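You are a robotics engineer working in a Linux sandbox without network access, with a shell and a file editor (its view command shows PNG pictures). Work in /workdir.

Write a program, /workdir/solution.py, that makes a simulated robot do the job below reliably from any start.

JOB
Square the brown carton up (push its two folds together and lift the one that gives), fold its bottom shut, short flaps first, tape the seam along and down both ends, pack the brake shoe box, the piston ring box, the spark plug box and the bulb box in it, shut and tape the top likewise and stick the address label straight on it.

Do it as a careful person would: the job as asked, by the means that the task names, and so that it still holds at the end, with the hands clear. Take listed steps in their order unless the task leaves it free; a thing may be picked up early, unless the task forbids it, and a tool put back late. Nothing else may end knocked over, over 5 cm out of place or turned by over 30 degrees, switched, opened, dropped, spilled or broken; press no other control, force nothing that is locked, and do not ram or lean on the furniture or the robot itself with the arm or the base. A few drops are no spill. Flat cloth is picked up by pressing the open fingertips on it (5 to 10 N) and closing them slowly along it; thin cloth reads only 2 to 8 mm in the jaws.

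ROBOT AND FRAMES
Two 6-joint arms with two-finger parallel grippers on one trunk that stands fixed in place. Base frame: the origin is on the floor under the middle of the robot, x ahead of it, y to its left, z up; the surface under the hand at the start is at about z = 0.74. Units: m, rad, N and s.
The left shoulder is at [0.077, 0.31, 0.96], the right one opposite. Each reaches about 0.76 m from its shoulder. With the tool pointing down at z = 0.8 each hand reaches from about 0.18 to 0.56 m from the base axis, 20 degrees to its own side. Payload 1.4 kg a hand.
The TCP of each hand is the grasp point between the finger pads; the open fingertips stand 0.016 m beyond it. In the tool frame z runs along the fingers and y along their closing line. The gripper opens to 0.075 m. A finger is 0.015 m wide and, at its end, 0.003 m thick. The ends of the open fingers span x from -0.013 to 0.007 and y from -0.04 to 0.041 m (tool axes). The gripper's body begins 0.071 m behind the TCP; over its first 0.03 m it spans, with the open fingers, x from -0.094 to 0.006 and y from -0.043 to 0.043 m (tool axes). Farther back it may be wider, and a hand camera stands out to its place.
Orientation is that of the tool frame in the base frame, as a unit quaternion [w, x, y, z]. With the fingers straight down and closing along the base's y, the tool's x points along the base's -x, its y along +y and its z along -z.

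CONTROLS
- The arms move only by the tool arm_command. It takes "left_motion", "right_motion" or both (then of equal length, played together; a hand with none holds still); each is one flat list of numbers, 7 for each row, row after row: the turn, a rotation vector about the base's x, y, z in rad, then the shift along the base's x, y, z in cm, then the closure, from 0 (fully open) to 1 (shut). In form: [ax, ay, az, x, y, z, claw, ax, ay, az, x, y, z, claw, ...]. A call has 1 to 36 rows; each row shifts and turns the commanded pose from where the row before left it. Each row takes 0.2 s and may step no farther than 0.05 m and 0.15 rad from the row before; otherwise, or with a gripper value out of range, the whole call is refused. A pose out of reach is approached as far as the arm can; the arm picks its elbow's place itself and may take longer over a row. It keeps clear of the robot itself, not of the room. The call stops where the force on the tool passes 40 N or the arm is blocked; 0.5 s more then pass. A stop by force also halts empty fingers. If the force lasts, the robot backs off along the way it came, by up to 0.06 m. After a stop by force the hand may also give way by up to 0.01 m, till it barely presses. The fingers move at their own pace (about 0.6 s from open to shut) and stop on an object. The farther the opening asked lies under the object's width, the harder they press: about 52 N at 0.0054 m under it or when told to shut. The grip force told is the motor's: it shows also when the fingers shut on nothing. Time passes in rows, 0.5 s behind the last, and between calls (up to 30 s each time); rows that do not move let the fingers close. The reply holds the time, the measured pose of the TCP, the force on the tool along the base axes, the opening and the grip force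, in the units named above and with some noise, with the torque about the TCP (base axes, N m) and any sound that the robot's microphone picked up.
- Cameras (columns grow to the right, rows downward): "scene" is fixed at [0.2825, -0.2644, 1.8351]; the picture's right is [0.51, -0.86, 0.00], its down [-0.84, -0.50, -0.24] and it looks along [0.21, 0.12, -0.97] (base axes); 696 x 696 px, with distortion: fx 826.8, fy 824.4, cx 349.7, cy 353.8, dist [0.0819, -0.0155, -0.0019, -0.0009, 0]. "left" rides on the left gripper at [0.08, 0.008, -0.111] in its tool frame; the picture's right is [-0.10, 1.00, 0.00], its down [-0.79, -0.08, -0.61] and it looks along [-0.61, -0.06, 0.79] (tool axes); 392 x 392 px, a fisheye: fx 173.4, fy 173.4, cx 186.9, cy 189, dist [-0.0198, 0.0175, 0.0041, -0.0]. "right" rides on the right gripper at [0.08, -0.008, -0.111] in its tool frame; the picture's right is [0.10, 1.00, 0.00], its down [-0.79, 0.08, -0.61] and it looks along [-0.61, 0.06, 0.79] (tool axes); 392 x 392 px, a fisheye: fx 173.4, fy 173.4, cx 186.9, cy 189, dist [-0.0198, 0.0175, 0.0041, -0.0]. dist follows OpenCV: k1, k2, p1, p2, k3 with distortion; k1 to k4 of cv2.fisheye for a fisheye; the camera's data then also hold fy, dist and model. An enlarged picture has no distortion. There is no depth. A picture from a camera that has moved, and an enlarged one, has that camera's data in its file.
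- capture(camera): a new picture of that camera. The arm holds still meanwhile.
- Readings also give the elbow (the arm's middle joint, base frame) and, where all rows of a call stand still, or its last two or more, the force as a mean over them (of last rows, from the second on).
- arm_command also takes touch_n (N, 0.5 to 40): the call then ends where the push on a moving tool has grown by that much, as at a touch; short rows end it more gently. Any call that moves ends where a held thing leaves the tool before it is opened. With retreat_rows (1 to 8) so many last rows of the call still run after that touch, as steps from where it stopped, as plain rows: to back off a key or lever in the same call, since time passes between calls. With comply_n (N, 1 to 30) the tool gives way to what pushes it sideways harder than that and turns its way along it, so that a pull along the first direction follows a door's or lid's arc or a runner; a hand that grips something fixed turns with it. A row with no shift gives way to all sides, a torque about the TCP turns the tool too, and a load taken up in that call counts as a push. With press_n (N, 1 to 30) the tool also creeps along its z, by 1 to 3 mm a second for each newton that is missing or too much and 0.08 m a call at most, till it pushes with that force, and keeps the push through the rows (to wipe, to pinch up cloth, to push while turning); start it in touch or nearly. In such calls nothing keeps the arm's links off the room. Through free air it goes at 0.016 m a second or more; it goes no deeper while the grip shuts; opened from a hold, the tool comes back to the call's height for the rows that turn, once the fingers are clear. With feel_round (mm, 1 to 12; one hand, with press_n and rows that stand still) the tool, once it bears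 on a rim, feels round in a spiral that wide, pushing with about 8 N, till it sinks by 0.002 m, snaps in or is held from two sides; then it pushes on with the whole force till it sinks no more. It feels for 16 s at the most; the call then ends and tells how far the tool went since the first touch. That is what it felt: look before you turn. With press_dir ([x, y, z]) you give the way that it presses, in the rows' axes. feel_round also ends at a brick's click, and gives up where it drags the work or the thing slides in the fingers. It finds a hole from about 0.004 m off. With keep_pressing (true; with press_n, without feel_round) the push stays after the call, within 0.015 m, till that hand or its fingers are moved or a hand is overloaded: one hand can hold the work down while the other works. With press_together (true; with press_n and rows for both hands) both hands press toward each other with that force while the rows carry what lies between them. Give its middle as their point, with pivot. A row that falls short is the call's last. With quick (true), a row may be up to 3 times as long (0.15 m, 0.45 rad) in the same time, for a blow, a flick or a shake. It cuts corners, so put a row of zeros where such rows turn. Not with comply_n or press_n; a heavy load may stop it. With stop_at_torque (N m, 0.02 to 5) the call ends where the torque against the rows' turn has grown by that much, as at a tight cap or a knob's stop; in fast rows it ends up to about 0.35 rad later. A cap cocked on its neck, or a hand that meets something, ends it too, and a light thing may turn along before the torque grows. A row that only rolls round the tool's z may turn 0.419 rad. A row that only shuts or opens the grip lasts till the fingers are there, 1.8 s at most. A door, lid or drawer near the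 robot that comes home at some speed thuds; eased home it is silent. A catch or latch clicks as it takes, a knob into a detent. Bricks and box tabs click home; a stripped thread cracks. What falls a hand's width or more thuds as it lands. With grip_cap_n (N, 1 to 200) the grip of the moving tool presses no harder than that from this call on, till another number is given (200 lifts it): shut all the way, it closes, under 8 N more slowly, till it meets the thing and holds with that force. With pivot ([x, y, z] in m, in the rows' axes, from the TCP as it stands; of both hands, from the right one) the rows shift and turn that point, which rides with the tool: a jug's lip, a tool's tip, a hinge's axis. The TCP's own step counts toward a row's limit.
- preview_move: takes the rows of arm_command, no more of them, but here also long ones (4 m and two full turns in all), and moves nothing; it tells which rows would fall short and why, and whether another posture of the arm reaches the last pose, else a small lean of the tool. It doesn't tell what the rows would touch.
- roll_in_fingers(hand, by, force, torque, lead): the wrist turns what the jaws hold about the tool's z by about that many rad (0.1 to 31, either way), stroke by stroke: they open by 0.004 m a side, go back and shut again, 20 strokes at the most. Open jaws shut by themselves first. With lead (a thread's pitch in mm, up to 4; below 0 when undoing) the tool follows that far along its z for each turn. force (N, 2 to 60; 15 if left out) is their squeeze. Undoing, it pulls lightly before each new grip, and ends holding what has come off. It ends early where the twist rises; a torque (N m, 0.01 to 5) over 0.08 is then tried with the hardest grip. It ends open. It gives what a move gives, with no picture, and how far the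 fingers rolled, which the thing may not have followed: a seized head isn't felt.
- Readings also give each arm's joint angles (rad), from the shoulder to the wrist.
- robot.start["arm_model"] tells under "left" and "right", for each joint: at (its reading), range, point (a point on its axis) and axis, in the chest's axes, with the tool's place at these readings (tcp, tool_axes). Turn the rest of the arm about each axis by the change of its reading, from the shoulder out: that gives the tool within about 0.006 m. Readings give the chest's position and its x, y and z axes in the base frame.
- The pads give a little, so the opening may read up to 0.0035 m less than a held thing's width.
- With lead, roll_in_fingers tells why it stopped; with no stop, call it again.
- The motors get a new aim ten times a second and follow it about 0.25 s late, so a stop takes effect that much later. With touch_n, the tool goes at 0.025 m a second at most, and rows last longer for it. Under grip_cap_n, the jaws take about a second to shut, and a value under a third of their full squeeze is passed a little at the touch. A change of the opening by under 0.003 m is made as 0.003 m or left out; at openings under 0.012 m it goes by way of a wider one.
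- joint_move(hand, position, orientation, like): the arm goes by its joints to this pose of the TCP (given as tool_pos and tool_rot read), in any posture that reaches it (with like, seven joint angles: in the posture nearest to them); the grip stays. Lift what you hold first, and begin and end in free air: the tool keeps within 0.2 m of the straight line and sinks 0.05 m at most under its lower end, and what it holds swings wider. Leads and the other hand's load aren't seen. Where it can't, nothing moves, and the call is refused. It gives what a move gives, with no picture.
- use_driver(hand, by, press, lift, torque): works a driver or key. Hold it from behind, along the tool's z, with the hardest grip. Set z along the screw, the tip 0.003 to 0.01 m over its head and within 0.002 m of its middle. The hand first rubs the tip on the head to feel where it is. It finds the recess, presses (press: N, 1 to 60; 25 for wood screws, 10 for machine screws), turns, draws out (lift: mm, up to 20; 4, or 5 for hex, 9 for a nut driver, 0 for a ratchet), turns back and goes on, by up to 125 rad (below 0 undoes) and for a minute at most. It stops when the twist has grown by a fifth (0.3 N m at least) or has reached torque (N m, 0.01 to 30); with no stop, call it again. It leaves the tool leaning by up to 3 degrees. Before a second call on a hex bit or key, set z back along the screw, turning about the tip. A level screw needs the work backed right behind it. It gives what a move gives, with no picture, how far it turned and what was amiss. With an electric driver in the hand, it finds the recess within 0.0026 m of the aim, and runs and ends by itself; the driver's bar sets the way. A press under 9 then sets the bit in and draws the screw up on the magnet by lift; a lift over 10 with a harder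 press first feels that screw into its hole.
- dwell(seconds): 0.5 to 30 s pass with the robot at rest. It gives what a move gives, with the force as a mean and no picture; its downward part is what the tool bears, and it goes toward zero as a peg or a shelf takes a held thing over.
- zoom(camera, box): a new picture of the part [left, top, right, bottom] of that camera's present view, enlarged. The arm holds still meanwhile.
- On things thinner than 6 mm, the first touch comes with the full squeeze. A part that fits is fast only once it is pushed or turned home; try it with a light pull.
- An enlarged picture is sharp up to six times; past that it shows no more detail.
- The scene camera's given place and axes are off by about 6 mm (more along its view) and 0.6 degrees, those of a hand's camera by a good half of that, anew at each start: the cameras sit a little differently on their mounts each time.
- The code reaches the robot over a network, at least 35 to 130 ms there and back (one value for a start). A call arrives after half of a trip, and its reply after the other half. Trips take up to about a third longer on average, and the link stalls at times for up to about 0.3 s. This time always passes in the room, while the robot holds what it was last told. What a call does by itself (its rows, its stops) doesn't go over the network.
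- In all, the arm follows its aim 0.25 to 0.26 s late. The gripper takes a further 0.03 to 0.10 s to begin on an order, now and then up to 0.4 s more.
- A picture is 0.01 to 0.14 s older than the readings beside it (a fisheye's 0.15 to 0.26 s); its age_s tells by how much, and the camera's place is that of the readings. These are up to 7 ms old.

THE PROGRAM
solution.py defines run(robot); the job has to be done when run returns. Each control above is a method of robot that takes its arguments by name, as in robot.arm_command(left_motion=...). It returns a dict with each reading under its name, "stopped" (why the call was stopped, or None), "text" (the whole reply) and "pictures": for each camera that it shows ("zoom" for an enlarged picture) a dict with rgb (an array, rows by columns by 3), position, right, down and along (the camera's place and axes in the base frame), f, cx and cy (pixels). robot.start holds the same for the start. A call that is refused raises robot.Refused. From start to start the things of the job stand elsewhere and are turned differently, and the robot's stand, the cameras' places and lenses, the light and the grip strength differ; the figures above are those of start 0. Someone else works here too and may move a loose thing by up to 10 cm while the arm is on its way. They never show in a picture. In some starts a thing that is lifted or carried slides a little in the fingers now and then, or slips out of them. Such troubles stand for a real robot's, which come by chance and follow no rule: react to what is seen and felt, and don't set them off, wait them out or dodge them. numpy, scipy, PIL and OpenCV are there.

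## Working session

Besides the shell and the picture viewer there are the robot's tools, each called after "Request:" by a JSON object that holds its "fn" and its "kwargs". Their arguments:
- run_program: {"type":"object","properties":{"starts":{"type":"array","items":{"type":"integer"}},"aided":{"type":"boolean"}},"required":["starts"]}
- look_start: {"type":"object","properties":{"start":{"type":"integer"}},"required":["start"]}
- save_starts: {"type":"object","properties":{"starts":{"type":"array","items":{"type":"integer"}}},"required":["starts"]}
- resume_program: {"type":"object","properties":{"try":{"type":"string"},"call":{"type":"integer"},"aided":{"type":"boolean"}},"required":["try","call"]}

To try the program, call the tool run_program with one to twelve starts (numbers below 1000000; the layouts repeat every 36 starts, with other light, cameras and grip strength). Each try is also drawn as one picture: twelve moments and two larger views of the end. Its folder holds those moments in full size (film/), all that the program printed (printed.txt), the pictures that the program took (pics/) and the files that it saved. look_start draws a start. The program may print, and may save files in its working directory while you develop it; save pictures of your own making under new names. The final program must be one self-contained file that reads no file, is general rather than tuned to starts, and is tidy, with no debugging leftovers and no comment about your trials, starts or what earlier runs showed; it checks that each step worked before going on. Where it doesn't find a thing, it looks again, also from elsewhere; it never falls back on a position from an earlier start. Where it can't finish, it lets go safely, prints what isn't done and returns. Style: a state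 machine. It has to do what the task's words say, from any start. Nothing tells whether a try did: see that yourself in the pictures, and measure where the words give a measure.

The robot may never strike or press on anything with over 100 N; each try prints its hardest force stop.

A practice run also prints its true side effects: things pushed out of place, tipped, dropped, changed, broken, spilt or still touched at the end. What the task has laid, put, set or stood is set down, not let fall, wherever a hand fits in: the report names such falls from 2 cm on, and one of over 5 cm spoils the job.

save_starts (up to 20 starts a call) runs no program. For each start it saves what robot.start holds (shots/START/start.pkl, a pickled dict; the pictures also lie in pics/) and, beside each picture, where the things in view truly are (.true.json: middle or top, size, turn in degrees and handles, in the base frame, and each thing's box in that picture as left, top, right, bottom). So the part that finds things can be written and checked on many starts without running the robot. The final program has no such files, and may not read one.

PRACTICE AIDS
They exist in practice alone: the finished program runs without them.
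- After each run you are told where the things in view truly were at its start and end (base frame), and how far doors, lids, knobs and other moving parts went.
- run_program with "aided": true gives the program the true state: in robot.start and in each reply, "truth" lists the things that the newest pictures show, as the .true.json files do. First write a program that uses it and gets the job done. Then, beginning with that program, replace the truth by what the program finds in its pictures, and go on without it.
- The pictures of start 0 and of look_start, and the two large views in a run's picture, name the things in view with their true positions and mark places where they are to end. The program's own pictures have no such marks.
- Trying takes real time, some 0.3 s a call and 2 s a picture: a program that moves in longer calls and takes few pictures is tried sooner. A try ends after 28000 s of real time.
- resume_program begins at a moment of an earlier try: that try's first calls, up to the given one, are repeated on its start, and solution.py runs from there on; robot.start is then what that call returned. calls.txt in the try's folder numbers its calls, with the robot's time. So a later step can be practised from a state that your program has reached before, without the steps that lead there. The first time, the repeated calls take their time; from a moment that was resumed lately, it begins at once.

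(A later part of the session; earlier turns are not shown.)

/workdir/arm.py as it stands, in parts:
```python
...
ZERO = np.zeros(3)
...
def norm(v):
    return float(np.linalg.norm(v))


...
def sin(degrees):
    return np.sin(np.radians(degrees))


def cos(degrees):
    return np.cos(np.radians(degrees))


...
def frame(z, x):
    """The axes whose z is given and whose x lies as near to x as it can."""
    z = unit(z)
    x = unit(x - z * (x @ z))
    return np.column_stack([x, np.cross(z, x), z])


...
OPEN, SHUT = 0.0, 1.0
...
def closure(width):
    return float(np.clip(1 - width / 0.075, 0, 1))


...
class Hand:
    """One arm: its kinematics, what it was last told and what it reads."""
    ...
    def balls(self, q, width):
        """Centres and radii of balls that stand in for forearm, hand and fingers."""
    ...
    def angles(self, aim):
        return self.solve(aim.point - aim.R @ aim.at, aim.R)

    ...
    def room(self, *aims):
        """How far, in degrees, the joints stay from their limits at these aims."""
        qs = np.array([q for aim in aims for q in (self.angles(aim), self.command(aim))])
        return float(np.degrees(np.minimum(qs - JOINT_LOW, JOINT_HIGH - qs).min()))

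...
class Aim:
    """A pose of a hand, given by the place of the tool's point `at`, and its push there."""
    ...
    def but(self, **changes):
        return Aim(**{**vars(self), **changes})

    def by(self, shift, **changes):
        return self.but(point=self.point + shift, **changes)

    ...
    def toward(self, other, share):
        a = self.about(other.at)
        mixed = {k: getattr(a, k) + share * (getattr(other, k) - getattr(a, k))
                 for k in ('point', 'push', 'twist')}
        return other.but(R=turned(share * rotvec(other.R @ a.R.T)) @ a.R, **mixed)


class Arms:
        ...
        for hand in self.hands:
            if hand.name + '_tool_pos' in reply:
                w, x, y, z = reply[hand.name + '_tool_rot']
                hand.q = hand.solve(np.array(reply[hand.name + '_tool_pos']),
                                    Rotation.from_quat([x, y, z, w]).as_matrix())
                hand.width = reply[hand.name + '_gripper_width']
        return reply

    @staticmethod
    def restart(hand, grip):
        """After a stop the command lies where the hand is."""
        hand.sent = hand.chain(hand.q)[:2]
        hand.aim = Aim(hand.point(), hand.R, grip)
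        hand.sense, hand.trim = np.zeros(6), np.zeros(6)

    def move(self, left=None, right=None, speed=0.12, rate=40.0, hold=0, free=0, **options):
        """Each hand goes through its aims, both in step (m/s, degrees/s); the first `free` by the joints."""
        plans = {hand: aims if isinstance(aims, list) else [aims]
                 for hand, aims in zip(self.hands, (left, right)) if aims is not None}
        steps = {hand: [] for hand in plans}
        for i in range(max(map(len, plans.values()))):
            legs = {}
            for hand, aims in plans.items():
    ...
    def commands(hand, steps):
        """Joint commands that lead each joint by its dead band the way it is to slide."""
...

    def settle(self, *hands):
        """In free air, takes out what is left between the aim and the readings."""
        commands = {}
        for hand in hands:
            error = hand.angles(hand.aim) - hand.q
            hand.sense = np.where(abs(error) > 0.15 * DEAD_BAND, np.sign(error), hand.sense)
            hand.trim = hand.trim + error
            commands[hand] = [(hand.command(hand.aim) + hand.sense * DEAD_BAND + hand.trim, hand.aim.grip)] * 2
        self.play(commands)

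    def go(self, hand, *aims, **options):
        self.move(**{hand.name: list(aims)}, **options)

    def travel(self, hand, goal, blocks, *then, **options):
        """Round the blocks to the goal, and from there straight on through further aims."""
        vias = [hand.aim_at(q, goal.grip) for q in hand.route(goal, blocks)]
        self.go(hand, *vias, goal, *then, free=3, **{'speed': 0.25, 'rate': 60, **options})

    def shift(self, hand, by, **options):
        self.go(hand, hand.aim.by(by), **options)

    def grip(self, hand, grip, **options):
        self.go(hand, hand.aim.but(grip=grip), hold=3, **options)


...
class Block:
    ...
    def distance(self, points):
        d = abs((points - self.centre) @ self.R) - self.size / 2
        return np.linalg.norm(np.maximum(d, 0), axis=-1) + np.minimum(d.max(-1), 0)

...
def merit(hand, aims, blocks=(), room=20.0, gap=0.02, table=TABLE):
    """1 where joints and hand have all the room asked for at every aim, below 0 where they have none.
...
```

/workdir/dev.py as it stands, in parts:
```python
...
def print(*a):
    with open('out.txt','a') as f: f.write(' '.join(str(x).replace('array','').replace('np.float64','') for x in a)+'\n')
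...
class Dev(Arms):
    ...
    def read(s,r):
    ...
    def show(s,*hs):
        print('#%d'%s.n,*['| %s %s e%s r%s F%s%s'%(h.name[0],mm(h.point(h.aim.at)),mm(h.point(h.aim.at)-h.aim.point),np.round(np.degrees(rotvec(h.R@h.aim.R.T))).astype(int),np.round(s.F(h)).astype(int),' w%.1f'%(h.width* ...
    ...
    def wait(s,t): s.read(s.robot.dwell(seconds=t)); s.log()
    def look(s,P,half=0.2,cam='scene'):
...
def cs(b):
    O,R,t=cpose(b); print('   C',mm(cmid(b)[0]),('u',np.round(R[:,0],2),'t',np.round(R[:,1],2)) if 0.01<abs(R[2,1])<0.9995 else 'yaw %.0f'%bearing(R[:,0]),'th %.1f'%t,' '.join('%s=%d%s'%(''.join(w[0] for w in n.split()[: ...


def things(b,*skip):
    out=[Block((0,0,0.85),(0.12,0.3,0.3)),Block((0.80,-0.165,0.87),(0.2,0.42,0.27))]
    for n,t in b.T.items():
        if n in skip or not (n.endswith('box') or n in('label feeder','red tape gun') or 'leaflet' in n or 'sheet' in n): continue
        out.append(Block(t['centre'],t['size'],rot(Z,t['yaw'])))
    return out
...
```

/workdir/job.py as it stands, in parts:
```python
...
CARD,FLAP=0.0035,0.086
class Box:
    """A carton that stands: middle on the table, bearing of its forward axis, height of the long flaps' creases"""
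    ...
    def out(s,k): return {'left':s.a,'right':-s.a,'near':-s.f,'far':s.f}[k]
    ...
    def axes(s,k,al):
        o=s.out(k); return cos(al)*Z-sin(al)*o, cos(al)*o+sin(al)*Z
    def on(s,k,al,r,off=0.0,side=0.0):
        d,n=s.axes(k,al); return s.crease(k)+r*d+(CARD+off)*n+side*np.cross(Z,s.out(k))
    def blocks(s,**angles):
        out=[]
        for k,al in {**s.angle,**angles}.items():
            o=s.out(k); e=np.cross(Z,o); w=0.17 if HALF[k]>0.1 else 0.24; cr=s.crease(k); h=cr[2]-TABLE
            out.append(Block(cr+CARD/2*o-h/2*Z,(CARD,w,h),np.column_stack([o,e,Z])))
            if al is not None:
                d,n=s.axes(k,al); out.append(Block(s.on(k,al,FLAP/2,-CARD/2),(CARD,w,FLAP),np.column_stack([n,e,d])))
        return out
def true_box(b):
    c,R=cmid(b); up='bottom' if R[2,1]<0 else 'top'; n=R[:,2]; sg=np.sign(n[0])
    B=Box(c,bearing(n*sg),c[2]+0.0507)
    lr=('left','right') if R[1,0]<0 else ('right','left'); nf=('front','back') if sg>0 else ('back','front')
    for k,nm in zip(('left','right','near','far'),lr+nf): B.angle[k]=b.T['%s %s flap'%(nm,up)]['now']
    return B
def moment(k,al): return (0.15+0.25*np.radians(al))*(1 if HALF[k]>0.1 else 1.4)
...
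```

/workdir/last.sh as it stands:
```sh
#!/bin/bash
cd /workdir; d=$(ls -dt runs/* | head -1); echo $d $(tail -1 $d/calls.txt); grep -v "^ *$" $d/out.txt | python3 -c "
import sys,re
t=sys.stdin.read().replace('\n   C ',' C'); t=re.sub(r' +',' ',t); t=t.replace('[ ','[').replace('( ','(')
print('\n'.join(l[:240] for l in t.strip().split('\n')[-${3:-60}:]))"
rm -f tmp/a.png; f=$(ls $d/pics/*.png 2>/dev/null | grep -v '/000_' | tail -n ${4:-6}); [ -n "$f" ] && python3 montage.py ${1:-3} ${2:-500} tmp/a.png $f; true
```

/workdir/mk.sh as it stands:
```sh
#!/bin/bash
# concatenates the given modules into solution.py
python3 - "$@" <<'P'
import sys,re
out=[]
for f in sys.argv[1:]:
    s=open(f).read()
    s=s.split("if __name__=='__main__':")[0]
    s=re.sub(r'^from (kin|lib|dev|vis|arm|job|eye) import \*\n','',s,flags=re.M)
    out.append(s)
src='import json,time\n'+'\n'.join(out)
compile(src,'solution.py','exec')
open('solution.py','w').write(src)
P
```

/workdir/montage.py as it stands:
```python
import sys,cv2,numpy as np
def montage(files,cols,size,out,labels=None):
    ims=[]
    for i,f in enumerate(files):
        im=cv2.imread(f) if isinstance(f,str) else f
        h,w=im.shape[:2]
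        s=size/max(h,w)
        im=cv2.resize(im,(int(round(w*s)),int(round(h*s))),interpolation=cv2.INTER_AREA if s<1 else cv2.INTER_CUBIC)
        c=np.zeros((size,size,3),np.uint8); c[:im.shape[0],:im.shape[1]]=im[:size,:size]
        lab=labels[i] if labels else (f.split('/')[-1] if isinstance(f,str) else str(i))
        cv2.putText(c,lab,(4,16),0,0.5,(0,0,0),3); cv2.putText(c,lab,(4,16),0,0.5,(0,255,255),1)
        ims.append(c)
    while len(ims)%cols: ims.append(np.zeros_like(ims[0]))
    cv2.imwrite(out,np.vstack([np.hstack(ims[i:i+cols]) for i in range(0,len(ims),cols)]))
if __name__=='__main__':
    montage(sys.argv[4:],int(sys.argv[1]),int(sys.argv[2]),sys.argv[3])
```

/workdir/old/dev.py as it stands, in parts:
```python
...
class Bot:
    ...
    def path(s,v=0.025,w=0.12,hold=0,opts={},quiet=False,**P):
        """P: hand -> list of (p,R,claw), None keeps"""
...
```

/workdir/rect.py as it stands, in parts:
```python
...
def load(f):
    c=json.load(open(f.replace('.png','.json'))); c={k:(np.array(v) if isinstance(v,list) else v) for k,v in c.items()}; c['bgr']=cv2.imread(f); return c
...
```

```bash
cd /workdir; cat > tmp/t.py <<'E'
import sys; sys.path.insert(0,'/workdir')
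from job import *
import builtins; print=builtins.print
L,R=Hand('left'),Hand('right'); L.other,R.other=R,L; L.width=R.width=0.06
def ori(o,lam,flip=1): return frame(-cos(lam)*Z-sin(lam)*o, flip*(cos(lam)*o-sin(lam)*Z))
for xy,yaw in (((0.38,-0.165),0),((0.36,-0.1),0)):
  B=Box(xy,yaw,0.927)
  for al in (0,45,90,130):
    print(xy,al)
    for h,k in ((L,'left'),(R,'right')):
        print('  ',k,[(lam,round(h.room(Aim(B.on(k,al,0.064),ori(B.out(k),lam))))) for lam in (0,15,30,45,55,65,80)])
    g=[]
    for lam in (15,25,35,45):
        a=Aim(B.on('left',al,0.064),ori(B.out('left'),lam)); c=Aim(B.on('right',al,0.064),ori(B.out('right'),lam))
        R.q=R.angles(c); L.q=L.angles(a)
        c1,r1=L.balls(L.q,0.06); c2,r2=R.balls(R.q,0.06)
        g.append((lam,int(1000*(np.linalg.norm(c1[:,None]-c2,axis=-1)-r1[:,None]-r2).min()),int(1000*min((bl.distance(c1[10:])-r1[10:]).min() for bl in B.blocks(left=al,right=al)))))
    print('   gaps',g)
E
python3 tmp/t.py
```

```text
(0.38, -0.165) 0
   left [(0, -19), (15, -9), (30, 22), (45, 43), (55, 45), (65, 37), (80, 27)]
   right [(0, 6), (15, 5), (30, 2), (45, -4), (55, -11), (65, -21), (80, -43)]
   gaps [(15, 113, 65), (25, 154, 66), (35, 197, 69), (45, 242, 72)]
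(0.38, -0.165) 45
   left [(0, -16), (15, -7), (30, 22), (45, 47), (55, 49), (65, 42), (80, 33)]
   right [(0, 9), (15, 11), (30, 11), (45, 8), (55, 3), (65, -6), (80, -36)]
   gaps [(15, 36, 45), (25, 62, 55), (35, 105, 51), (45, 149, 50)]
(0.38, -0.165) 90
   left [(0, -11), (15, -4), (30, 31), (45, 56), (55, 50), (65, 43), (80, 36)]
   right [(0, 19), (15, 22), (30, 23), (45, 21), (55, 14), (65, 1), (80, -31)]
   gaps [(15, -5, 32), (25, 19, 39), (35, 62, 39), (45, 107, 40)]
(0.38, -0.165) 130
   left [(0, -7), (15, 15), (30, 42), (45, 57), (55, 49), (65, 42), (80, 34)]
   right [(0, 28), (15, 31), (30, 30), (45, 20), (55, 10), (65, -3), (80, -34)]
   gaps [(15, 3, 39), (25, 45, 35), (35, 88, 27), (45, 132, 21)]
(0.36, -0.1) 0
   left [(0, -10), (15, 10), (30, 25), (45, 41), (55, 41), (65, 32), (80, 20)]
   right [(0, 6), (15, 9), (30, 10), (45, 8), (55, 4), (65, -4), (80, -33)]
   gaps [(15, 113, 65), (25, 154, 66), (35, 197, 69), (45, 242, 72)]
(0.36, -0.1) 45
   left [(0, -19), (15, 10), (30, 29), (45, 48), (55, 45), (65, 37), (80, 26)]
   right [(0, 9), (15, 15), (30, 19), (45, 21), (55, 20), (65, 16), (80, -16)]
   gaps [(15, 20, 59), (25, 62, 55), (35, 105, 51), (45, 149, 50)]
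(0.36, -0.1) 90
   left [(0, -14), (15, 18), (30, 39), (45, 55), (55, 47), (65, 39), (80, 29)]
   right [(0, 18), (15, 25), (30, 31), (45, 35), (55, 33), (65, 23), (80, 0)]
   gaps [(15, -11, 40), (25, 19, 39), (35, 62, 40), (45, 107, 40)]
(0.36, -0.1) 130
   left [(0, 8), (15, 29), (30, 48), (45, 54), (55, 46), (65, 37), (80, 28)]
   right [(0, 28), (15, 34), (30, 39), (45, 37), (55, 30), (65, 21), (80, -10)]
   gaps [(15, 3, 39), (25, 45, 35), (35, 88, 27), (45, 132, 21)]
```

```bash
cd /workdir; cat > tmp/t.py <<'E'
import json,glob,numpy as np
for n in range(36):
    T={}
    for f in glob.glob(f'shots/{n}/pics/*.true.json'):
        d=json.load(open(f)); d=d if isinstance(d,list) else d.get('things',d)
        for t in d: T[t['name']]=t
    def g(k):
        t=T.get(k); return '%4d,%4d'%(t['centre'][0]*1000,t['centre'][1]*1000) if t else '    ?    '
    lf=[k for k in T if 'leaf' in k or 'sheet' in k or 'instr' in k]
    print(n,'C',g('brown carton'),'feed',g('label feeder'),'gun',g('red tape gun'),'|',g('brake shoe box'),g('piston ring box'),g('spark plug box'),g('bulb box'),*[g(k) for k in lf])
print(list(T))
E
python3 tmp/t.py
```

```text
0 C  449,-187 feed     ?     gun     ?     |  416, 172  566, 178  460,  56  629,   4
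1 C  428,-247 feed     ?     gun     ?     |  381,  48  532,  24  728,  -3  392, 213
2 C  513,-162 feed     ?     gun     ?     |  436, 230  657, 128  628,  46  495, 115
3 C     ?     feed  627,  40 gun     ?     |  479, 163  609,-161  359,  49  262,  55
4 C  457,-213 feed     ?     gun     ?     |  376,  72  500, 205  338, -47  641,-126
5 C  421,-185 feed  574, 246 gun     ?     |  348,  91  448, 144  444,  58  555,  11
6 C  384,-311 feed  599, 135 gun     ?     |  353, -92  501, -19  431,  93  594, -31
7 C  503, -95 feed     ?     gun     ?     |  454, 259  651, 100  567, 128  583, 226
8 C  323,-132 feed     ?     gun     ?     |  281, 149  446, 167  580,  18  410,  64
9 C  401, -91 feed     ?     gun     ?     |  304, 188  451, 114  601,  76  353, 315
10 C  400,-215 feed     ?     gun     ?     |  279, 111  457, 172  553, -50  384, -35
11 C  400,-171 feed     ?     gun     ?     |  468,  74  330, 227  465, 208  625,  37  733,-264
12 C  500,-115 feed     ?     gun     ?     |  380,  74  580, 234  658,  78  525,  84
13 C  357,-195 feed     ?     gun  445,-559 |  272,  45  501, 106  398,  -8  619, -12
14 C  516,-130 feed     ?     gun     ?     |  434, 148  563, 116  432, 370  541, 246
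15 C  285,-199 feed  546, 154 gun     ?     |  463, -38  329, 172  625, -27  280,  30
16 C  426,-169 feed     ?     gun  510,-520 |  294,  71  432, 193  520,  27  410,  39
17 C  391,-129 feed  556, 269 gun     ?     |  305,  60  327, 247  573,  80  417, 200
18 C  433,-183 feed     ?     gun     ?     |  408, 177  588, 184  461,  59  670,  -2
19 C  501,-157 feed     ?     gun     ?     |  394,  43  506, 188  511,  67  637,  14
20 C  450,-165 feed  661, 150 gun     ?     |  313,  63  407, 212  509, 239  638, -43
21 C  337,-182 feed     ?     gun     ?     |  314, 203  443, 100  372,  23  563,   0
22 C     ?     feed     ?     gun     ?     |  400, -64  426,  69  296, -49  652, -70
23 C  350,-265 feed     ?     gun  384,-696 |  235, -73  408,  34  547, -82  284, 115
24 C  470,-199 feed     ?     gun     ?     |  554, 270  380, 136  481, -18  578,  56
25 C  390,-213 feed  607,  85 gun     ?     |  361,  41  325, 237  467,  49  464, 176
26 C  379,-264 feed     ?     gun     ?     |  471, -72  335, -25  357, 136  448,  63
27 C  448,-204 feed     ?     gun     ?     |  417, 102  387, 263  638, -33  520,  13
28 C  421,-234 feed     ?     gun     ?     |  313, 111  474, 205  439,  51  318,  -5
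29 C  500,-265 feed     ?     gun     ?     |  384,  52  663, -69  472, -94  546, 122
30 C  356,-175 feed     ?     gun     ?     |  348, 115  462, 242  394,   1  500,  29
31 C  352,-136 feed     ?     gun     ?     |  267,  79  328, 231  387,  61  430, 201
32 C  417,-263 feed     ?     gun     ?     |  292, 103  428, 148  344, -57  453,  -8  769,-204
33 C  441,-274 feed  572,  74 gun     ?     |  285,  30  425,  71  356, -90  567, -71
34 C  350,-115 feed  561, 200 gun     ?     |  277, 219  553,  34  440, 207  401,  93
35 C  400,-265 feed     ?     gun     ?     |  331,  94  456,  57  532, -69  627, -78
['brown carton', 'brake shoe box', 'brown carton inside', 'piston ring box', 'spark plug box', 'bulb box', 'address label', 'brown carton left bottom flap', 'brown carton front bottom flap', 'brown carton left wall', 'brown carton back bottom flap', 'brown carton back wall', 'brown carton left top flap', 'brown carton front top flap', 'brown carton back top flap']
```

```bash
cd /workdir; python3 - <<'E'
s=open('arm.py').read()
s=s.replace('''    def settle(self, *hands):''','''    @staticmethod
    def learn(*hands, gain=0.8):
        """Adds what a hand still lacks of its aim to its further commands."""
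        for hand in hands:
            hand.trim = hand.trim + gain * (hand.angles(hand.aim) - hand.q)

    def settle(self, *hands):''')
open('arm.py','w').write(s)
E
cat >> job.py <<'E'

def ori(o,lam,flip=1): return frame(-cos(lam)*Z-sin(lam)*o, flip*(cos(lam)*o-sin(lam)*Z))
def carry(b,B,h,k,xy,yaw,depth=0.02):
    """pinch upright flap k from above and set the box at xy, yaw"""
    B2=Box(xy,yaw,B.c[2]); turn=B2.R@B.R.T; o=B.out(k); e=np.cross(Z,o); best=[]
    for sl in range(-60,61,10):
      for s in (1,-1):
        for side in (-0.04,0,0.04):
            z=-cos(sl)*Z+sin(sl)*e; R=frame(z,s*np.cross(o,z))
            a=Aim(B.on(k,0,FLAP-depth,-CARD/2,side),R,SHUT,at=ZERO); c=Aim(B2.on(k,0,FLAP-depth,-CARD/2,side),turn@R,SHUT,at=ZERO)
            best.append((float(merit(h,[a.by(0.05*Z),a,a.toward(c,.5),c,c.by(0.05*Z)]))-abs(sl)/300-abs(side),len(best),a,c))
    m,_,a,c=max(best); print('carry m%.2f'%m,a.R[:,2],a.R[:,0])
    g=a.but(grip=closure(0.04)); b.travel(h,g.by(0.055*Z),things(b)+B.blocks(),g,speed=0.15); b.grip(h,SHUT)
    b.go(h,a.by(0.006*Z),a.toward(c,.5).by(0.006*Z),c.by(0.006*Z),c,speed=0.08,rate=30); b.grip(h,closure(0.04)); b.shift(h,0.055*Z); cs(b)
def pair_fold(b,B,path,r=0.064,w=0.06):
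    out=[]
    for h,k in ((b.left,'left'),(b.right,'right')):
        o=B.out(k); out.append([Aim(B.on(k,al,r,0.003),ori(o,lam),closure(w),push=-moment(k,al)/r*B.axes(k,al)[1]) for al,lam in path])
        print([round(h.room(a)) for a in out[-1]])
    return out
E
cat > exp.py <<'E'
from job import *
@guard
def run(b):
    b.quiet=True; carry(b,true_box(b),b.left,'near',(0.35,-0.125),0); b.quiet=False
    B=true_box(b); l,r=pair_fold(b,B,((0,52),(15,50),(30,48),(50,45),(70,40),(90,33),(90,33)))
    b.travel(b.left,l[0].by(0.03*B.a+0.04*Z,push=ZERO),things(b)+B.blocks()); b.travel(b.right,r[0].by(-0.03*B.a+0.04*Z,push=ZERO),things(b)+B.blocks())
    b.move(l[0].by(0.012*B.a,push=ZERO),r[0].by(-0.012*B.a,push=ZERO)); b.learn(*b.hands)
    b.move(l[0].but(push=ZERO),r[0].but(push=ZERO),speed=0.04); cs(b)
    for i in range(1,7): b.move(l[i],r[i],speed=0.05); cs(b); b.learn(*b.hands)
    b.look(B.c,0.2)
    for t in (5,15,30,30): b.wait(t); b.show(*b.hands); cs(b)
E
./mk.sh arm.py dev.py job.py exp.py
```

```text
(no output)
```

Request:
{"fn": "resume_program", "kwargs": {"try": "033_start20", "call": 42, "aided": true}}

```text
start 20: the program ran to its end; ended at 188 s after 20 calls; force stops 0; side effects: spares carton left bottom is still touched; spares carton right bottom is still touched; picture: runs/038_start20/film.png
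truly, at the start (base frame, m): brown carton middle [0.45, -0.165, 0.742], turned -90.0 degrees; brake shoe box middle [0.313, 0.063, 0.758], turned -77.0 degrees; brown carton inside top [0.405, -0.165, 0.828], turned -90.0 degrees; piston ring box middle [0.407, 0.212, 0.75], turned 168.0 degrees; spark plug box middle [0.509, 0.239, 0.752], turned 155.0 degrees; bulb box middle [0.638, -0.043, 0.759], turned 2.0 degrees; address label middle [0.635, 0.15, 0.815], turned -90.0 degrees; brown carton front bottom flap middle [0.356, -0.165, 0.742], turned to 0.0 degrees (shut 90.0, open 0.0); brown carton left bottom flap middle [0.36, -0.13, 0.749], turned to 0.0 degrees (shut 90.0, open 0.0); brown carton left wall middle [0.45, -0.13, 0.749], turned to 2.0 degrees (shut 90.0, open 0.0); brown carton back bottom flap middle [0.356, -0.335, 0.752], turned to 0.0 degrees (shut 90.0, open 0.0); brown carton back wall middle [0.45, -0.335, 0.752], turned to 178.0 degrees (shut 90.0, open 0.0); brown carton left top flap middle [0.54, -0.13, 0.749], turned to 0.0 degrees (shut 90.0, open 0.0); brown carton front top flap middle [0.544, -0.165, 0.742], turned to 0.0 degrees (shut 90.0, open 0.0); brown carton back top flap middle [0.544, -0.335, 0.752], turned to 0.0 degrees (shut 90.0, open 0.0); label feeder middle [0.661, 0.15, 0.777], turned -90.0 degrees
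truly, at the end (base frame, m): brown carton middle [0.266, -0.125, 0.876], turned -92.0 degrees; brake shoe box middle [0.313, 0.063, 0.758], turned -77.0 degrees; brown carton inside top [0.353, -0.128, 0.921], turned -92.0 degrees; piston ring box middle [0.407, 0.212, 0.75], turned 168.0 degrees; spark plug box middle [0.509, 0.239, 0.752], turned 155.0 degrees; bulb box middle [0.638, -0.043, 0.759], turned 2.0 degrees; address label middle [0.635, 0.15, 0.815], turned -90.0 degrees; brown carton right bottom flap middle [0.352, -0.211, 0.915], turned to 100.8 degrees (shut 90.0, open 0.0); brown carton left bottom flap middle [0.354, -0.052, 0.919], turned to 95.7 degrees (shut 90.0, open 0.0); brown carton right wall middle [0.349, -0.253, 0.876], turned to 87.7 degrees (shut 90.0, open 0.0); brown carton left wall middle [0.357, -0.009, 0.876], turned to 87.7 degrees (shut 90.0, open 0.0); brown carton back bottom flap middle [0.439, -0.137, 0.97], turned to 0.5 degrees (shut 90.0, open 0.0); brown carton front bottom flap middle [0.265, -0.125, 0.97], turned to -1.1 degrees (shut 90.0, open 0.0); brown carton back wall middle [0.439, -0.137, 0.876], turned to 92.3 degrees (shut 90.0, open 0.0); brown carton right top flap middle [0.349, -0.253, 0.787], turned to -0.0 degrees (shut 90.0, open 0.0); brown carton left top flap middle [0.357, -0.01, 0.787], turned to 0.6 degrees (shut 90.0, open 0.0)
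truly, parts that move: brown carton front bottom flap turns from 90 (shut) to 0 (open) degrees: 0 at the start, -3.1 to 0 on the way, -1.1 at the end; brown carton left bottom flap turns from 90 (shut) to 0 (open) degrees: 0 at the start, 0 to 97.2 on the way, 95.7 at the end; brown carton left wall turns from 90 (shut) to 0 (open) degrees: 2 at the start, 2 to 89 on the way, 87.7 at the end; brown carton back bottom flap turns from 90 (shut) to 0 (open) degrees: 0 at the start, 0 to 1.5 on the way, 0.5 at the end; brown carton back wall turns from 90 (shut) to 0 (open) degrees: 178 at the start, 91 to 178 on the way, 92.3 at the end; brown carton left top flap turns from 90 (shut) to 0 (open) degrees: 0 at the start, 0 to 0.7 on the way, 0.6 at the end; brown carton front top flap turns from 90 (shut) to 0 (open) degrees: 0 at the start, 0 to 1.9 on the way, 1.2 at the end; brown carton back top flap turns from 90 (shut) to 0 (open) degrees: 0 at the start, 0 to 0 on the way, 0 at the end
```

```bash
cd /workdir; ./last.sh 1 600 60 1
```

```text
runs/038_start20 62 188.2 s dwell
resumed 033_start20 41 dt 0.00 d 0.007
carry m1.48 [0.013 -0.766 -0.643] [-0.011 0.643 -0.766] C[353 -131 876] yaw -94 th 87.2 
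[42, 45, 47, 47, 43, 36, 36]
[1, 6, 12, 19, 26, 29, 29]
#47 | l [368 24 1028] e[5 0 1] r[0 0 1] F[0 0 1] w59.5
 !limit right [0. 0. 0. 15. 0. 0.]
#48 | r [397 -310 1017] e[53 -23 -10] r[-6 -13 0] F[3 -2 1] w60.1
 !limit right [0. 0. 0. 7. 0. 0.]
#49 | l [357 10 985] e[-5 3 -2] r[1 1 0] F[0 0 2] w59.5 | r [352 -273 984] e[8 -3 -3] r[-1 -2 1] F[3 -2 0] w60.1
#50 | l [364 -5 988] e[3 0 1] r[0 -1 0] F[-3 4 -2] w59.5 | r [343 -259 988] e[-3 -1 1] r[0 0 0] F[4 -3 1] w60.1 C[354 -133 876] yaw -93 th 86.9 lb=1 
#51 | l [364 -25 991] e[4 -3 4] r[-1 -1 0] F[-5 7 -2] w59.5 | r [340 -239 991] e[-7 2 5] r[1 1 0] F[2 -6 2] w60.1 C[353 -132 876] yaw -92 th 87.2 lb=16 rb=15 
#52 | l [359 -39 980] e[0 -1 -1] r[0 0 0] F[-5 6 0] w59.5 | r [344 -224 980] e[-3 1 -1] r[0 1 0] F[3 -6 3] w59.8 C[353 -132 876] yaw -92 th 87.7 lb=30 rb=28 
#53 | l [358 -57 966] e[0 0 -3] r[0 0 0] F[-3 6 2] w59.5 | r [345 -207 966] e[-4 -1 -3] r[-1 1 0] F[4 -6 5] w60.1 C[353 -132 876] yaw -92 th 87.8 lb=49 rb=48 
#54 | l [357 -68 944] e[-1 1 -6] r[1 0 0] F[-2 4 3] w59.5 | r [345 -196 946] e[-5 -3 -5] r[-1 1 0] F[2 -3 6] w60.1 C[353 -132 876] yaw -92 th 87.8 lb=73 rb=72 
#55 | l [357 -70 919] e[0 6 -10] r[2 1 1] F[-3 2 2] w59.5 | r [345 -194 920] e[-5 -7 -10] r[-2 2 0] F[0 -2 6] w60.1 C[353 -132 876] yaw -92 th 87.8 lb=97 rb=99 
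#56 | l [357 -70 921] e[0 5 -8] r[2 1 1] F[-2 3 1] w59.5 | r [344 -193 919] e[-5 -6 -10] r[-2 2 -1] F[-1 -3 4] w60.1 C[353 -132 876] yaw -92 th 87.8 lb=95 rb=100 
#58 | l [357 -70 922] e[0 5 -8] r[2 1 1] F[-3 3 0] w59.5 | r [345 -193 919] e[-5 -5 -10] r[-2 2 -1] F[-1 -2 3] w60.1 C[353 -132 876] yaw -92 th 87.7 lb=95 rb=100 
#59 | l [356 -70 922] e[0 5 -8] r[3 0 1] F[-2 3 1] w59.5 | r [345 -192 919] e[-5 -5 -10] r[-2 2 0] F[-1 -2 4] w60.1 C[353 -132 876] yaw -92 th 87.7 lb=95 rb=100 
#60 | l [356 -70 922] e[-1 6 -8] r[3 1 1] F[0 0 2] w59.5 | r [345 -192 919] e[-5 -4 -11] r[-2 2 0] F[0 -2 4] w60.1 C[353 -131 876] yaw -92 th 87.7 lb=95 rb=100 
#61 | l [356 -70 922] e[-1 6 -8] r[3 1 1] F[1 1 2] w59.5 | r [345 -191 918] e[-5 -4 -11] r[-2 2 0] F[0 -2 3] w60.1 C[353 -131 876] yaw -92 th 87.7 lb=95 rb=100
```

```bash
cd /workdir; cat > exp.py <<'E'
from job import *
def off(b,B,al):
    l,r=pair_fold(b,B,[(a,33) for a in (al,al-20,al-40,al-55)])
    for h in b.hands: h.trim=h.trim*0
    b.move([a.but(push=ZERO) for a in l[1:]],[a.but(push=ZERO) for a in r[1:]],speed=0.03); cs(b)
@guard
def run(b):
    B=true_box(b); b.quiet=True
    off(b,B,95); b.wait(10); cs(b); b.wait(30); cs(b); b.quiet=False
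    l,r=pair_fold(b,B,((70,40),(90,33),(110,28),(125,25)))
    for i in range(4): b.move(l[i].but(push=l[i].push*0.6),r[i].but(push=r[i].push*0.6),speed=0.05); cs(b); b.learn(*b.hands)
    b.wait(5); cs(b); b.quiet=True
    off(b,B,115); b.wait(10); cs(b); b.wait(30); cs(b)
E
./mk.sh arm.py dev.py job.py exp.py
```

```text
(no output)
```

Request:
{"fn": "resume_program", "kwargs": {"try": "038_start20", "call": 62, "aided": true}}

```text
start 20: the program ran to its end; ended at 287 s after 11 calls; force stops 0; side effects: none; picture: runs/039_start20/film.png
truly, at the start (base frame, m): brown carton middle [0.45, -0.165, 0.742], turned -90.0 degrees; brake shoe box middle [0.313, 0.063, 0.758], turned -77.0 degrees; brown carton inside top [0.405, -0.165, 0.828], turned -90.0 degrees; piston ring box middle [0.407, 0.212, 0.75], turned 168.0 degrees; spark plug box middle [0.509, 0.239, 0.752], turned 155.0 degrees; bulb box middle [0.638, -0.043, 0.759], turned 2.0 degrees; address label middle [0.635, 0.15, 0.815], turned -90.0 degrees; brown carton front bottom flap middle [0.356, -0.165, 0.742], turned to 0.0 degrees (shut 90.0, open 0.0); brown carton left bottom flap middle [0.36, -0.13, 0.749], turned to 0.0 degrees (shut 90.0, open 0.0); brown carton left wall middle [0.45, -0.13, 0.749], turned to 2.0 degrees (shut 90.0, open 0.0); brown carton back bottom flap middle [0.356, -0.335, 0.752], turned to 0.0 degrees (shut 90.0, open 0.0); brown carton back wall middle [0.45, -0.335, 0.752], turned to 178.0 degrees (shut 90.0, open 0.0); brown carton left top flap middle [0.54, -0.13, 0.749], turned to 0.0 degrees (shut 90.0, open 0.0); brown carton front top flap middle [0.544, -0.165, 0.742], turned to 0.0 degrees (shut 90.0, open 0.0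); brown carton back top flap middle [0.544, -0.335, 0.752], turned to 0.0 degrees (shut 90.0, open 0.0); label feeder middle [0.661, 0.15, 0.777], turned -90.0 degrees
truly, at the end (base frame, m): brown carton middle [0.267, -0.125, 0.876], turned -92.0 degrees; brake shoe box middle [0.313, 0.063, 0.758], turned -77.0 degrees; brown carton inside top [0.354, -0.128, 0.921], turned -92.0 degrees; piston ring box middle [0.407, 0.212, 0.75], turned 168.0 degrees; spark plug box middle [0.509, 0.239, 0.752], turned 155.0 degrees; bulb box middle [0.638, -0.043, 0.759], turned 2.0 degrees; address label middle [0.635, 0.15, 0.815], turned -90.0 degrees; brown carton right bottom flap middle [0.353, -0.211, 0.933], turned to 76.5 degrees (shut 90.0, open 0.0); brown carton left bottom flap middle [0.355, -0.051, 0.933], turned to 76.7 degrees (shut 90.0, open 0.0); brown carton front bottom flap middle [0.267, -0.125, 0.97], turned to -1.1 degrees (shut 90.0, open 0.0); brown carton back bottom flap middle [0.441, -0.137, 0.97], turned to 0.4 degrees (shut 90.0, open 0.0); brown carton right wall middle [0.351, -0.253, 0.876], turned to 87.7 degrees (shut 90.0, open 0.0); brown carton left wall middle [0.358, -0.009, 0.876], turned to 87.7 degrees (shut 90.0, open 0.0); brown carton back wall middle [0.441, -0.137, 0.876], turned to 92.3 degrees (shut 90.0, open 0.0); brown carton right top flap middle [0.351, -0.253, 0.787], turned to -0.0 degrees (shut 90.0, open 0.0); brown carton left top flap middle [0.358, -0.01, 0.787], turned to 0.6 degrees (shut 90.0, open 0.0)
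truly, parts that move: brown carton front bottom flap turns from 90 (shut) to 0 (open) degrees: 0 at the start, -3.1 to 0 on the way, -1.1 at the end; brown carton left bottom flap turns from 90 (shut) to 0 (open) degrees: 0 at the start, 0 to 129 on the way, 76.7 at the end; brown carton left wall turns from 90 (shut) to 0 (open) degrees: 2 at the start, 2 to 89 on the way, 87.7 at the end; brown carton back bottom flap turns from 90 (shut) to 0 (open) degrees: 0 at the start, 0 to 1.5 on the way, 0.4 at the end; brown carton back wall turns from 90 (shut) to 0 (open) degrees: 178 at the start, 91 to 178 on the way, 92.3 at the end; brown carton left top flap turns from 90 (shut) to 0 (open) degrees: 0 at the start, 0 to 0.7 on the way, 0.6 at the end; brown carton front top flap turns from 90 (shut) to 0 (open) degrees: 0 at the start, 0 to 1.9 on the way, 1.2 at the end; brown carton back top flap turns from 90 (shut) to 0 (open) degrees: 0 at the start, 0 to 0 on the way, 0 at the end
```

```bash
cd /workdir; ./last.sh 1 600 60 1
```

```text
runs/039_start20 73 287.0 s dwell
resumed 038_start20 61 dt 0.00 d 0.001
[37, 36, 33, 31]
[29, 25, 19, 15] C[352 -132 876] yaw -92 th 87.7 lb=56 rb=60 C[352 -132 876] yaw -92 th 87.7 lb=56 rb=60 C[352 -132 876] yaw -92 th 87.7 lb=56 rb=60 
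[44, 37, 32, 29]
[24, 28, 31, 32]
#65 | l [350 -60 936] e[-5 9 -15] r[3 2 0] F[4 -2 3] w59.5 | r [344 -197 945] e[-7 -4 -6] r[-2 2 0] F[0 0 3] w60.1 C[352 -132 876] yaw -92 th 87.7 lb=80 rb=73 
#66 | l [352 -70 926] e[-2 5 -4] r[1 1 0] F[-4 5 0] w59.5 | r [345 -191 926] e[-6 -4 -4] r[0 1 0] F[0 -2 5] w60.1 C[354 -131 876] yaw -92 th 87.8 lb=91 rb=94 
#67 | l [352 -70 907] e[-2 4 0] r[1 1 0] F[-4 3 0] w59.5 | r [352 -189 905] e[1 0 -2] r[0 0 0] F[1 0 6] w60.1 C[354 -131 876] yaw -92 th 87.7 lb=108 rb=111 
#68 | l [355 -62 888] e[0 5 -4] r[1 0 1] F[1 -1 4] w59.5 | r [351 -198 891] e[1 -3 -1] r[-1 0 -1] F[1 2 4] w60.1 C[354 -131 876] yaw -92 th 87.7 lb=126 rb=127 C[354 -131 876] yaw -92 th 87.7 lb=129 rb=128 
[38, 37, 36, 34]
[33, 29, 25, 21] C[354 -131 876] yaw -92 th 87.7 lb=76 rb=76 C[354 -131 876] yaw -92 th 87.7 lb=76 rb=76 C[354 -131 876] yaw -92 th 87.7 lb=76 rb=76
```

```bash
cd /workdir; grep -n -i -B1 -A14 "gun" old/dev.py | head -90; ls runs; ls runs/00[2-9]*/pics runs/01[0-4]*/pics | head -120 | tr '\n' ' '
```

```text
143-GRASP=np.array([-0.056,-0.0175,-0.002]); ROLLER=np.array([0.142,-0.052,0.0]); BETA=45
144:def gun_frame(g):
145-    a=np.radians(g['yaw']); return np.array(g['centre']),rot(Z,a)
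146:def gun_tool(P,pull,lean=0.,beta=None):
147:    """tool pose that has the roller's centre at P; lean>0 tips the gun toward the pull"""
148-    pull=unit(pull); ax=np.cross(pull,Z); r=rot(-ax,np.radians(lean)); xp=r@pull; zp=r@Z; c,s=np.cos(np.radians(48)),np.sin(np.radians(48))
149-    G=np.column_stack([-c*xp-s*zp,-s*xp+c*zp,-ax])
150-    return np.asarray(P)+G@(GRASP-ROLLER),G@tool(0,BETA if beta is None else beta)
151:def pick_gun(b):
152:    b.jm('right',[0.4,-0.5,0.9],tool(-30,20)); G,RG=gun_frame(b.T['red tape gun']); p=G+RG@GRASP; R=RG@tool(0,BETA)
153-    b.go('right',p+0.05*Z,R,0,hold=1,quiet=True); b.settle(right=(p+0.05*Z,R))
154-    b.rel('right',-0.05*Z,v=0.015,hold=1,quiet=True); b.settle(1,right=(p,R)); b.grip('right',1)
155-def azv(a): return np.array([np.cos(np.radians(a)),np.sin(np.radians(a)),0])
156-def gstate(b):
157:    g=b.T['red tape gun']; print('   gun',g['centre'],g['yaw'],g['tilt'],g['foot_top_z'],g['handles'],{k:v for k,v in g.items() if k not in ('name','centre','yaw','tilt','foot_top_z','handles','size')},[n for n in b.seen if 'tape' in n])
158:def gun_true(b,h='right',beta=None):
159:    g=b.T['red tape gun']; G=b.pose(h)[1]@tool(0,BETA if beta is None else beta).T
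160-    a=unit(G@[-.093,-.018,0]); t=unit(np.array(g['handles'][0])-g['centre']); G=Rv(np.cross(a,t))@G
161-    return np.array(g['centre']),G
162-def gs(b,h='right'):
163:    c,G=gun_true(b,h); print('   roller',np.round(c+G@ROLLER,3),'handle elev %.0f'%np.degrees(np.arcsin(-G[2,0])),'axis',np.round(G[:,2],2),'' if 'red tape gun' in b.seen else '(old)',[n for n in b.seen if 'tape' in n and 'gun' not in n] or '')
164:def gun_ff(P,pull,lean,f,h='right'):
165:    p,R=gun_tool(P,pull,lean); q=ik(h,p,R)
166-    if q is None: print('  !ff no ik',p); return p,R
167-    G=R@tool(0,BETA).T; f=np.asarray(f,float); W=3.5*Z
168-    M=np.cross(P-p,f)+np.cross(G@(np.array([0.03,0,0])-GRASP),W)
169-    return fk(h,q+jac(h,q).T@np.r_[f+W,M]/KJ)
170-def cpose(b):
171-    """carton frame (u,t,n), middle of the front wall, opening angle"""
172-    th=[b.T[n]['now'] if n!='back wall' else 180-b.T[n]['now'] for n in ('left wall','back wall') if n in b.seen] or [b.T['left wall']['now']]
173-    t=np.radians(th[0]); e=np.array([np.cos(t),0,np.sin(t)]); m=np.array([-np.sin(t),0,np.cos(t)]); A=np.array([-.12,0,.0015]); B=A+.24*X
174-    M={'brown carton':('centre',0*X),'left wall':('centre',A+.085*e+.0015*m),'right wall':('centre',B+.085*e-.0015*m),'back wall':('centre',A+.17*e+.12*X+.0015*Z)}
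175-    for s,nm in ((-1,'bottom'),(1,'top')):
176-        M['front %s flap'%nm]=('pivot',s*.0507*Y); M['back %s flap'%nm]=('pivot',M['back wall'][1]+s*.0507*Y)
177-        for k in ('left','right'): M['%s %s flap'%(k,nm)]=('pivot',M[k+' wall'][1]+s*.0468*Y)
178-    ns=[n for n in M if n in b.seen]; P=np.array([M[n][1] for n in ns]); Q=np.array([b.T[n][M[n][0]] for n in ns])
179-    if len(ns)<3: print('  !cpose few',ns)
003_start7
004_start7
005_start7
006_start7
007_start10
008_start10
009_start20
010_start20
011_start20
012_start20
013_start34
014_start20
015_start20
016_start20
017_start20
018_start20
019_start20
020_start20
021_start20
021_start7
022_start20
023_start20
024_start20
025_start20
026_start20
027_start20
028_start20
029_start20
030_start20
031_start20
032_start20
033_start20
034_start20
035_start20
036_start20
037_start20
038_start20
039_start20
runs/003_start7/pics: 000_left.json 000_left.png 000_right.json 000_right.png 000_scene.json 000_scene.png 001_zoom.json 001_zoom.png 002_zoom.json 002_zoom.png 003_zoom.json 003_zoom.png 004_zoom.json 004_zoom.png 005_zoom.json 005_zoom.png 006_zoom.json 006_zoom.png 007_zoom.json 007_zoom.png 008_zoom.json 008_zoom.png  runs/004_start7/pics: 000_left.json 000_left.png 000_right.json 000_right.png 000_scene.json 000_scene.png  runs/005_start7/pics: 000_left.json 000_left.png 000_right.json 000_right.png 000_scene.json 000_scene.png 029_right.json 029_right.png 030_zoom.json 030_zoom.png  runs/006_start7/pics: 000_left.json 000_left.png 000_right.json 000_right.png 000_scene.json 000_scene.png 002_zoom.json 002_zoom.png 004_zoom.json 004_zoom.png 007_zoom.json 007_zoom.png 009_zoom.json 009_zoom.png 010_right.json 010_right.png  runs/007_start10/pics: 000_left.json 000_left.png 000_right.json 000_right.png 000_scene.json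 000_scene.png 006_zoom.json 006_zoom.png 011_left.json 011_left.png 012_right.json 012_right.png 020_zoom.json 020_zoom.png 021_left.json 021_left.png 022_right.json 022_right.png  runs/008_start10/pics: 000_left.json 000_left.png 000_right.json 000_right.png 000_scene.json 000_scene.png  runs/009_start20/pics: 000_left.json 000_left.png 000_right.json 000_right.png 000_scene.json 000_scene.png 010_left.json 010_left.png 011_right.json 011_right.png 020_zoom.json 020_zoom.png 021_left.json 021_left.png 022_right.json 022_right.png  runs/010_start20/pics: 023_scene.json 023_scene.png 024_zoom.json 024_zoom.png 025_right.json 025_right.png 029_zoom.json 029_zoom.png 030_right.json 030_right.png 037_zoom.json 
```

```bash
cd /workdir; python3 montage.py 4 400 tmp/a.png runs/003_start7/pics/00[1-8]_zoom.png; python3 montage.py 4 400 tmp/b.png runs/006_start7/pics/00[2-9]_zoom.png runs/006_start7/pics/010_right.png runs/005_start7/pics/030_zoom.png runs/007_start10/pics/006_zoom.png runs/009_start20/pics/020_zoom.png; ls runs/00[12]*/pics
```

```text
ls: cannot access 'runs/00[12]*/pics': No such file or directory
```

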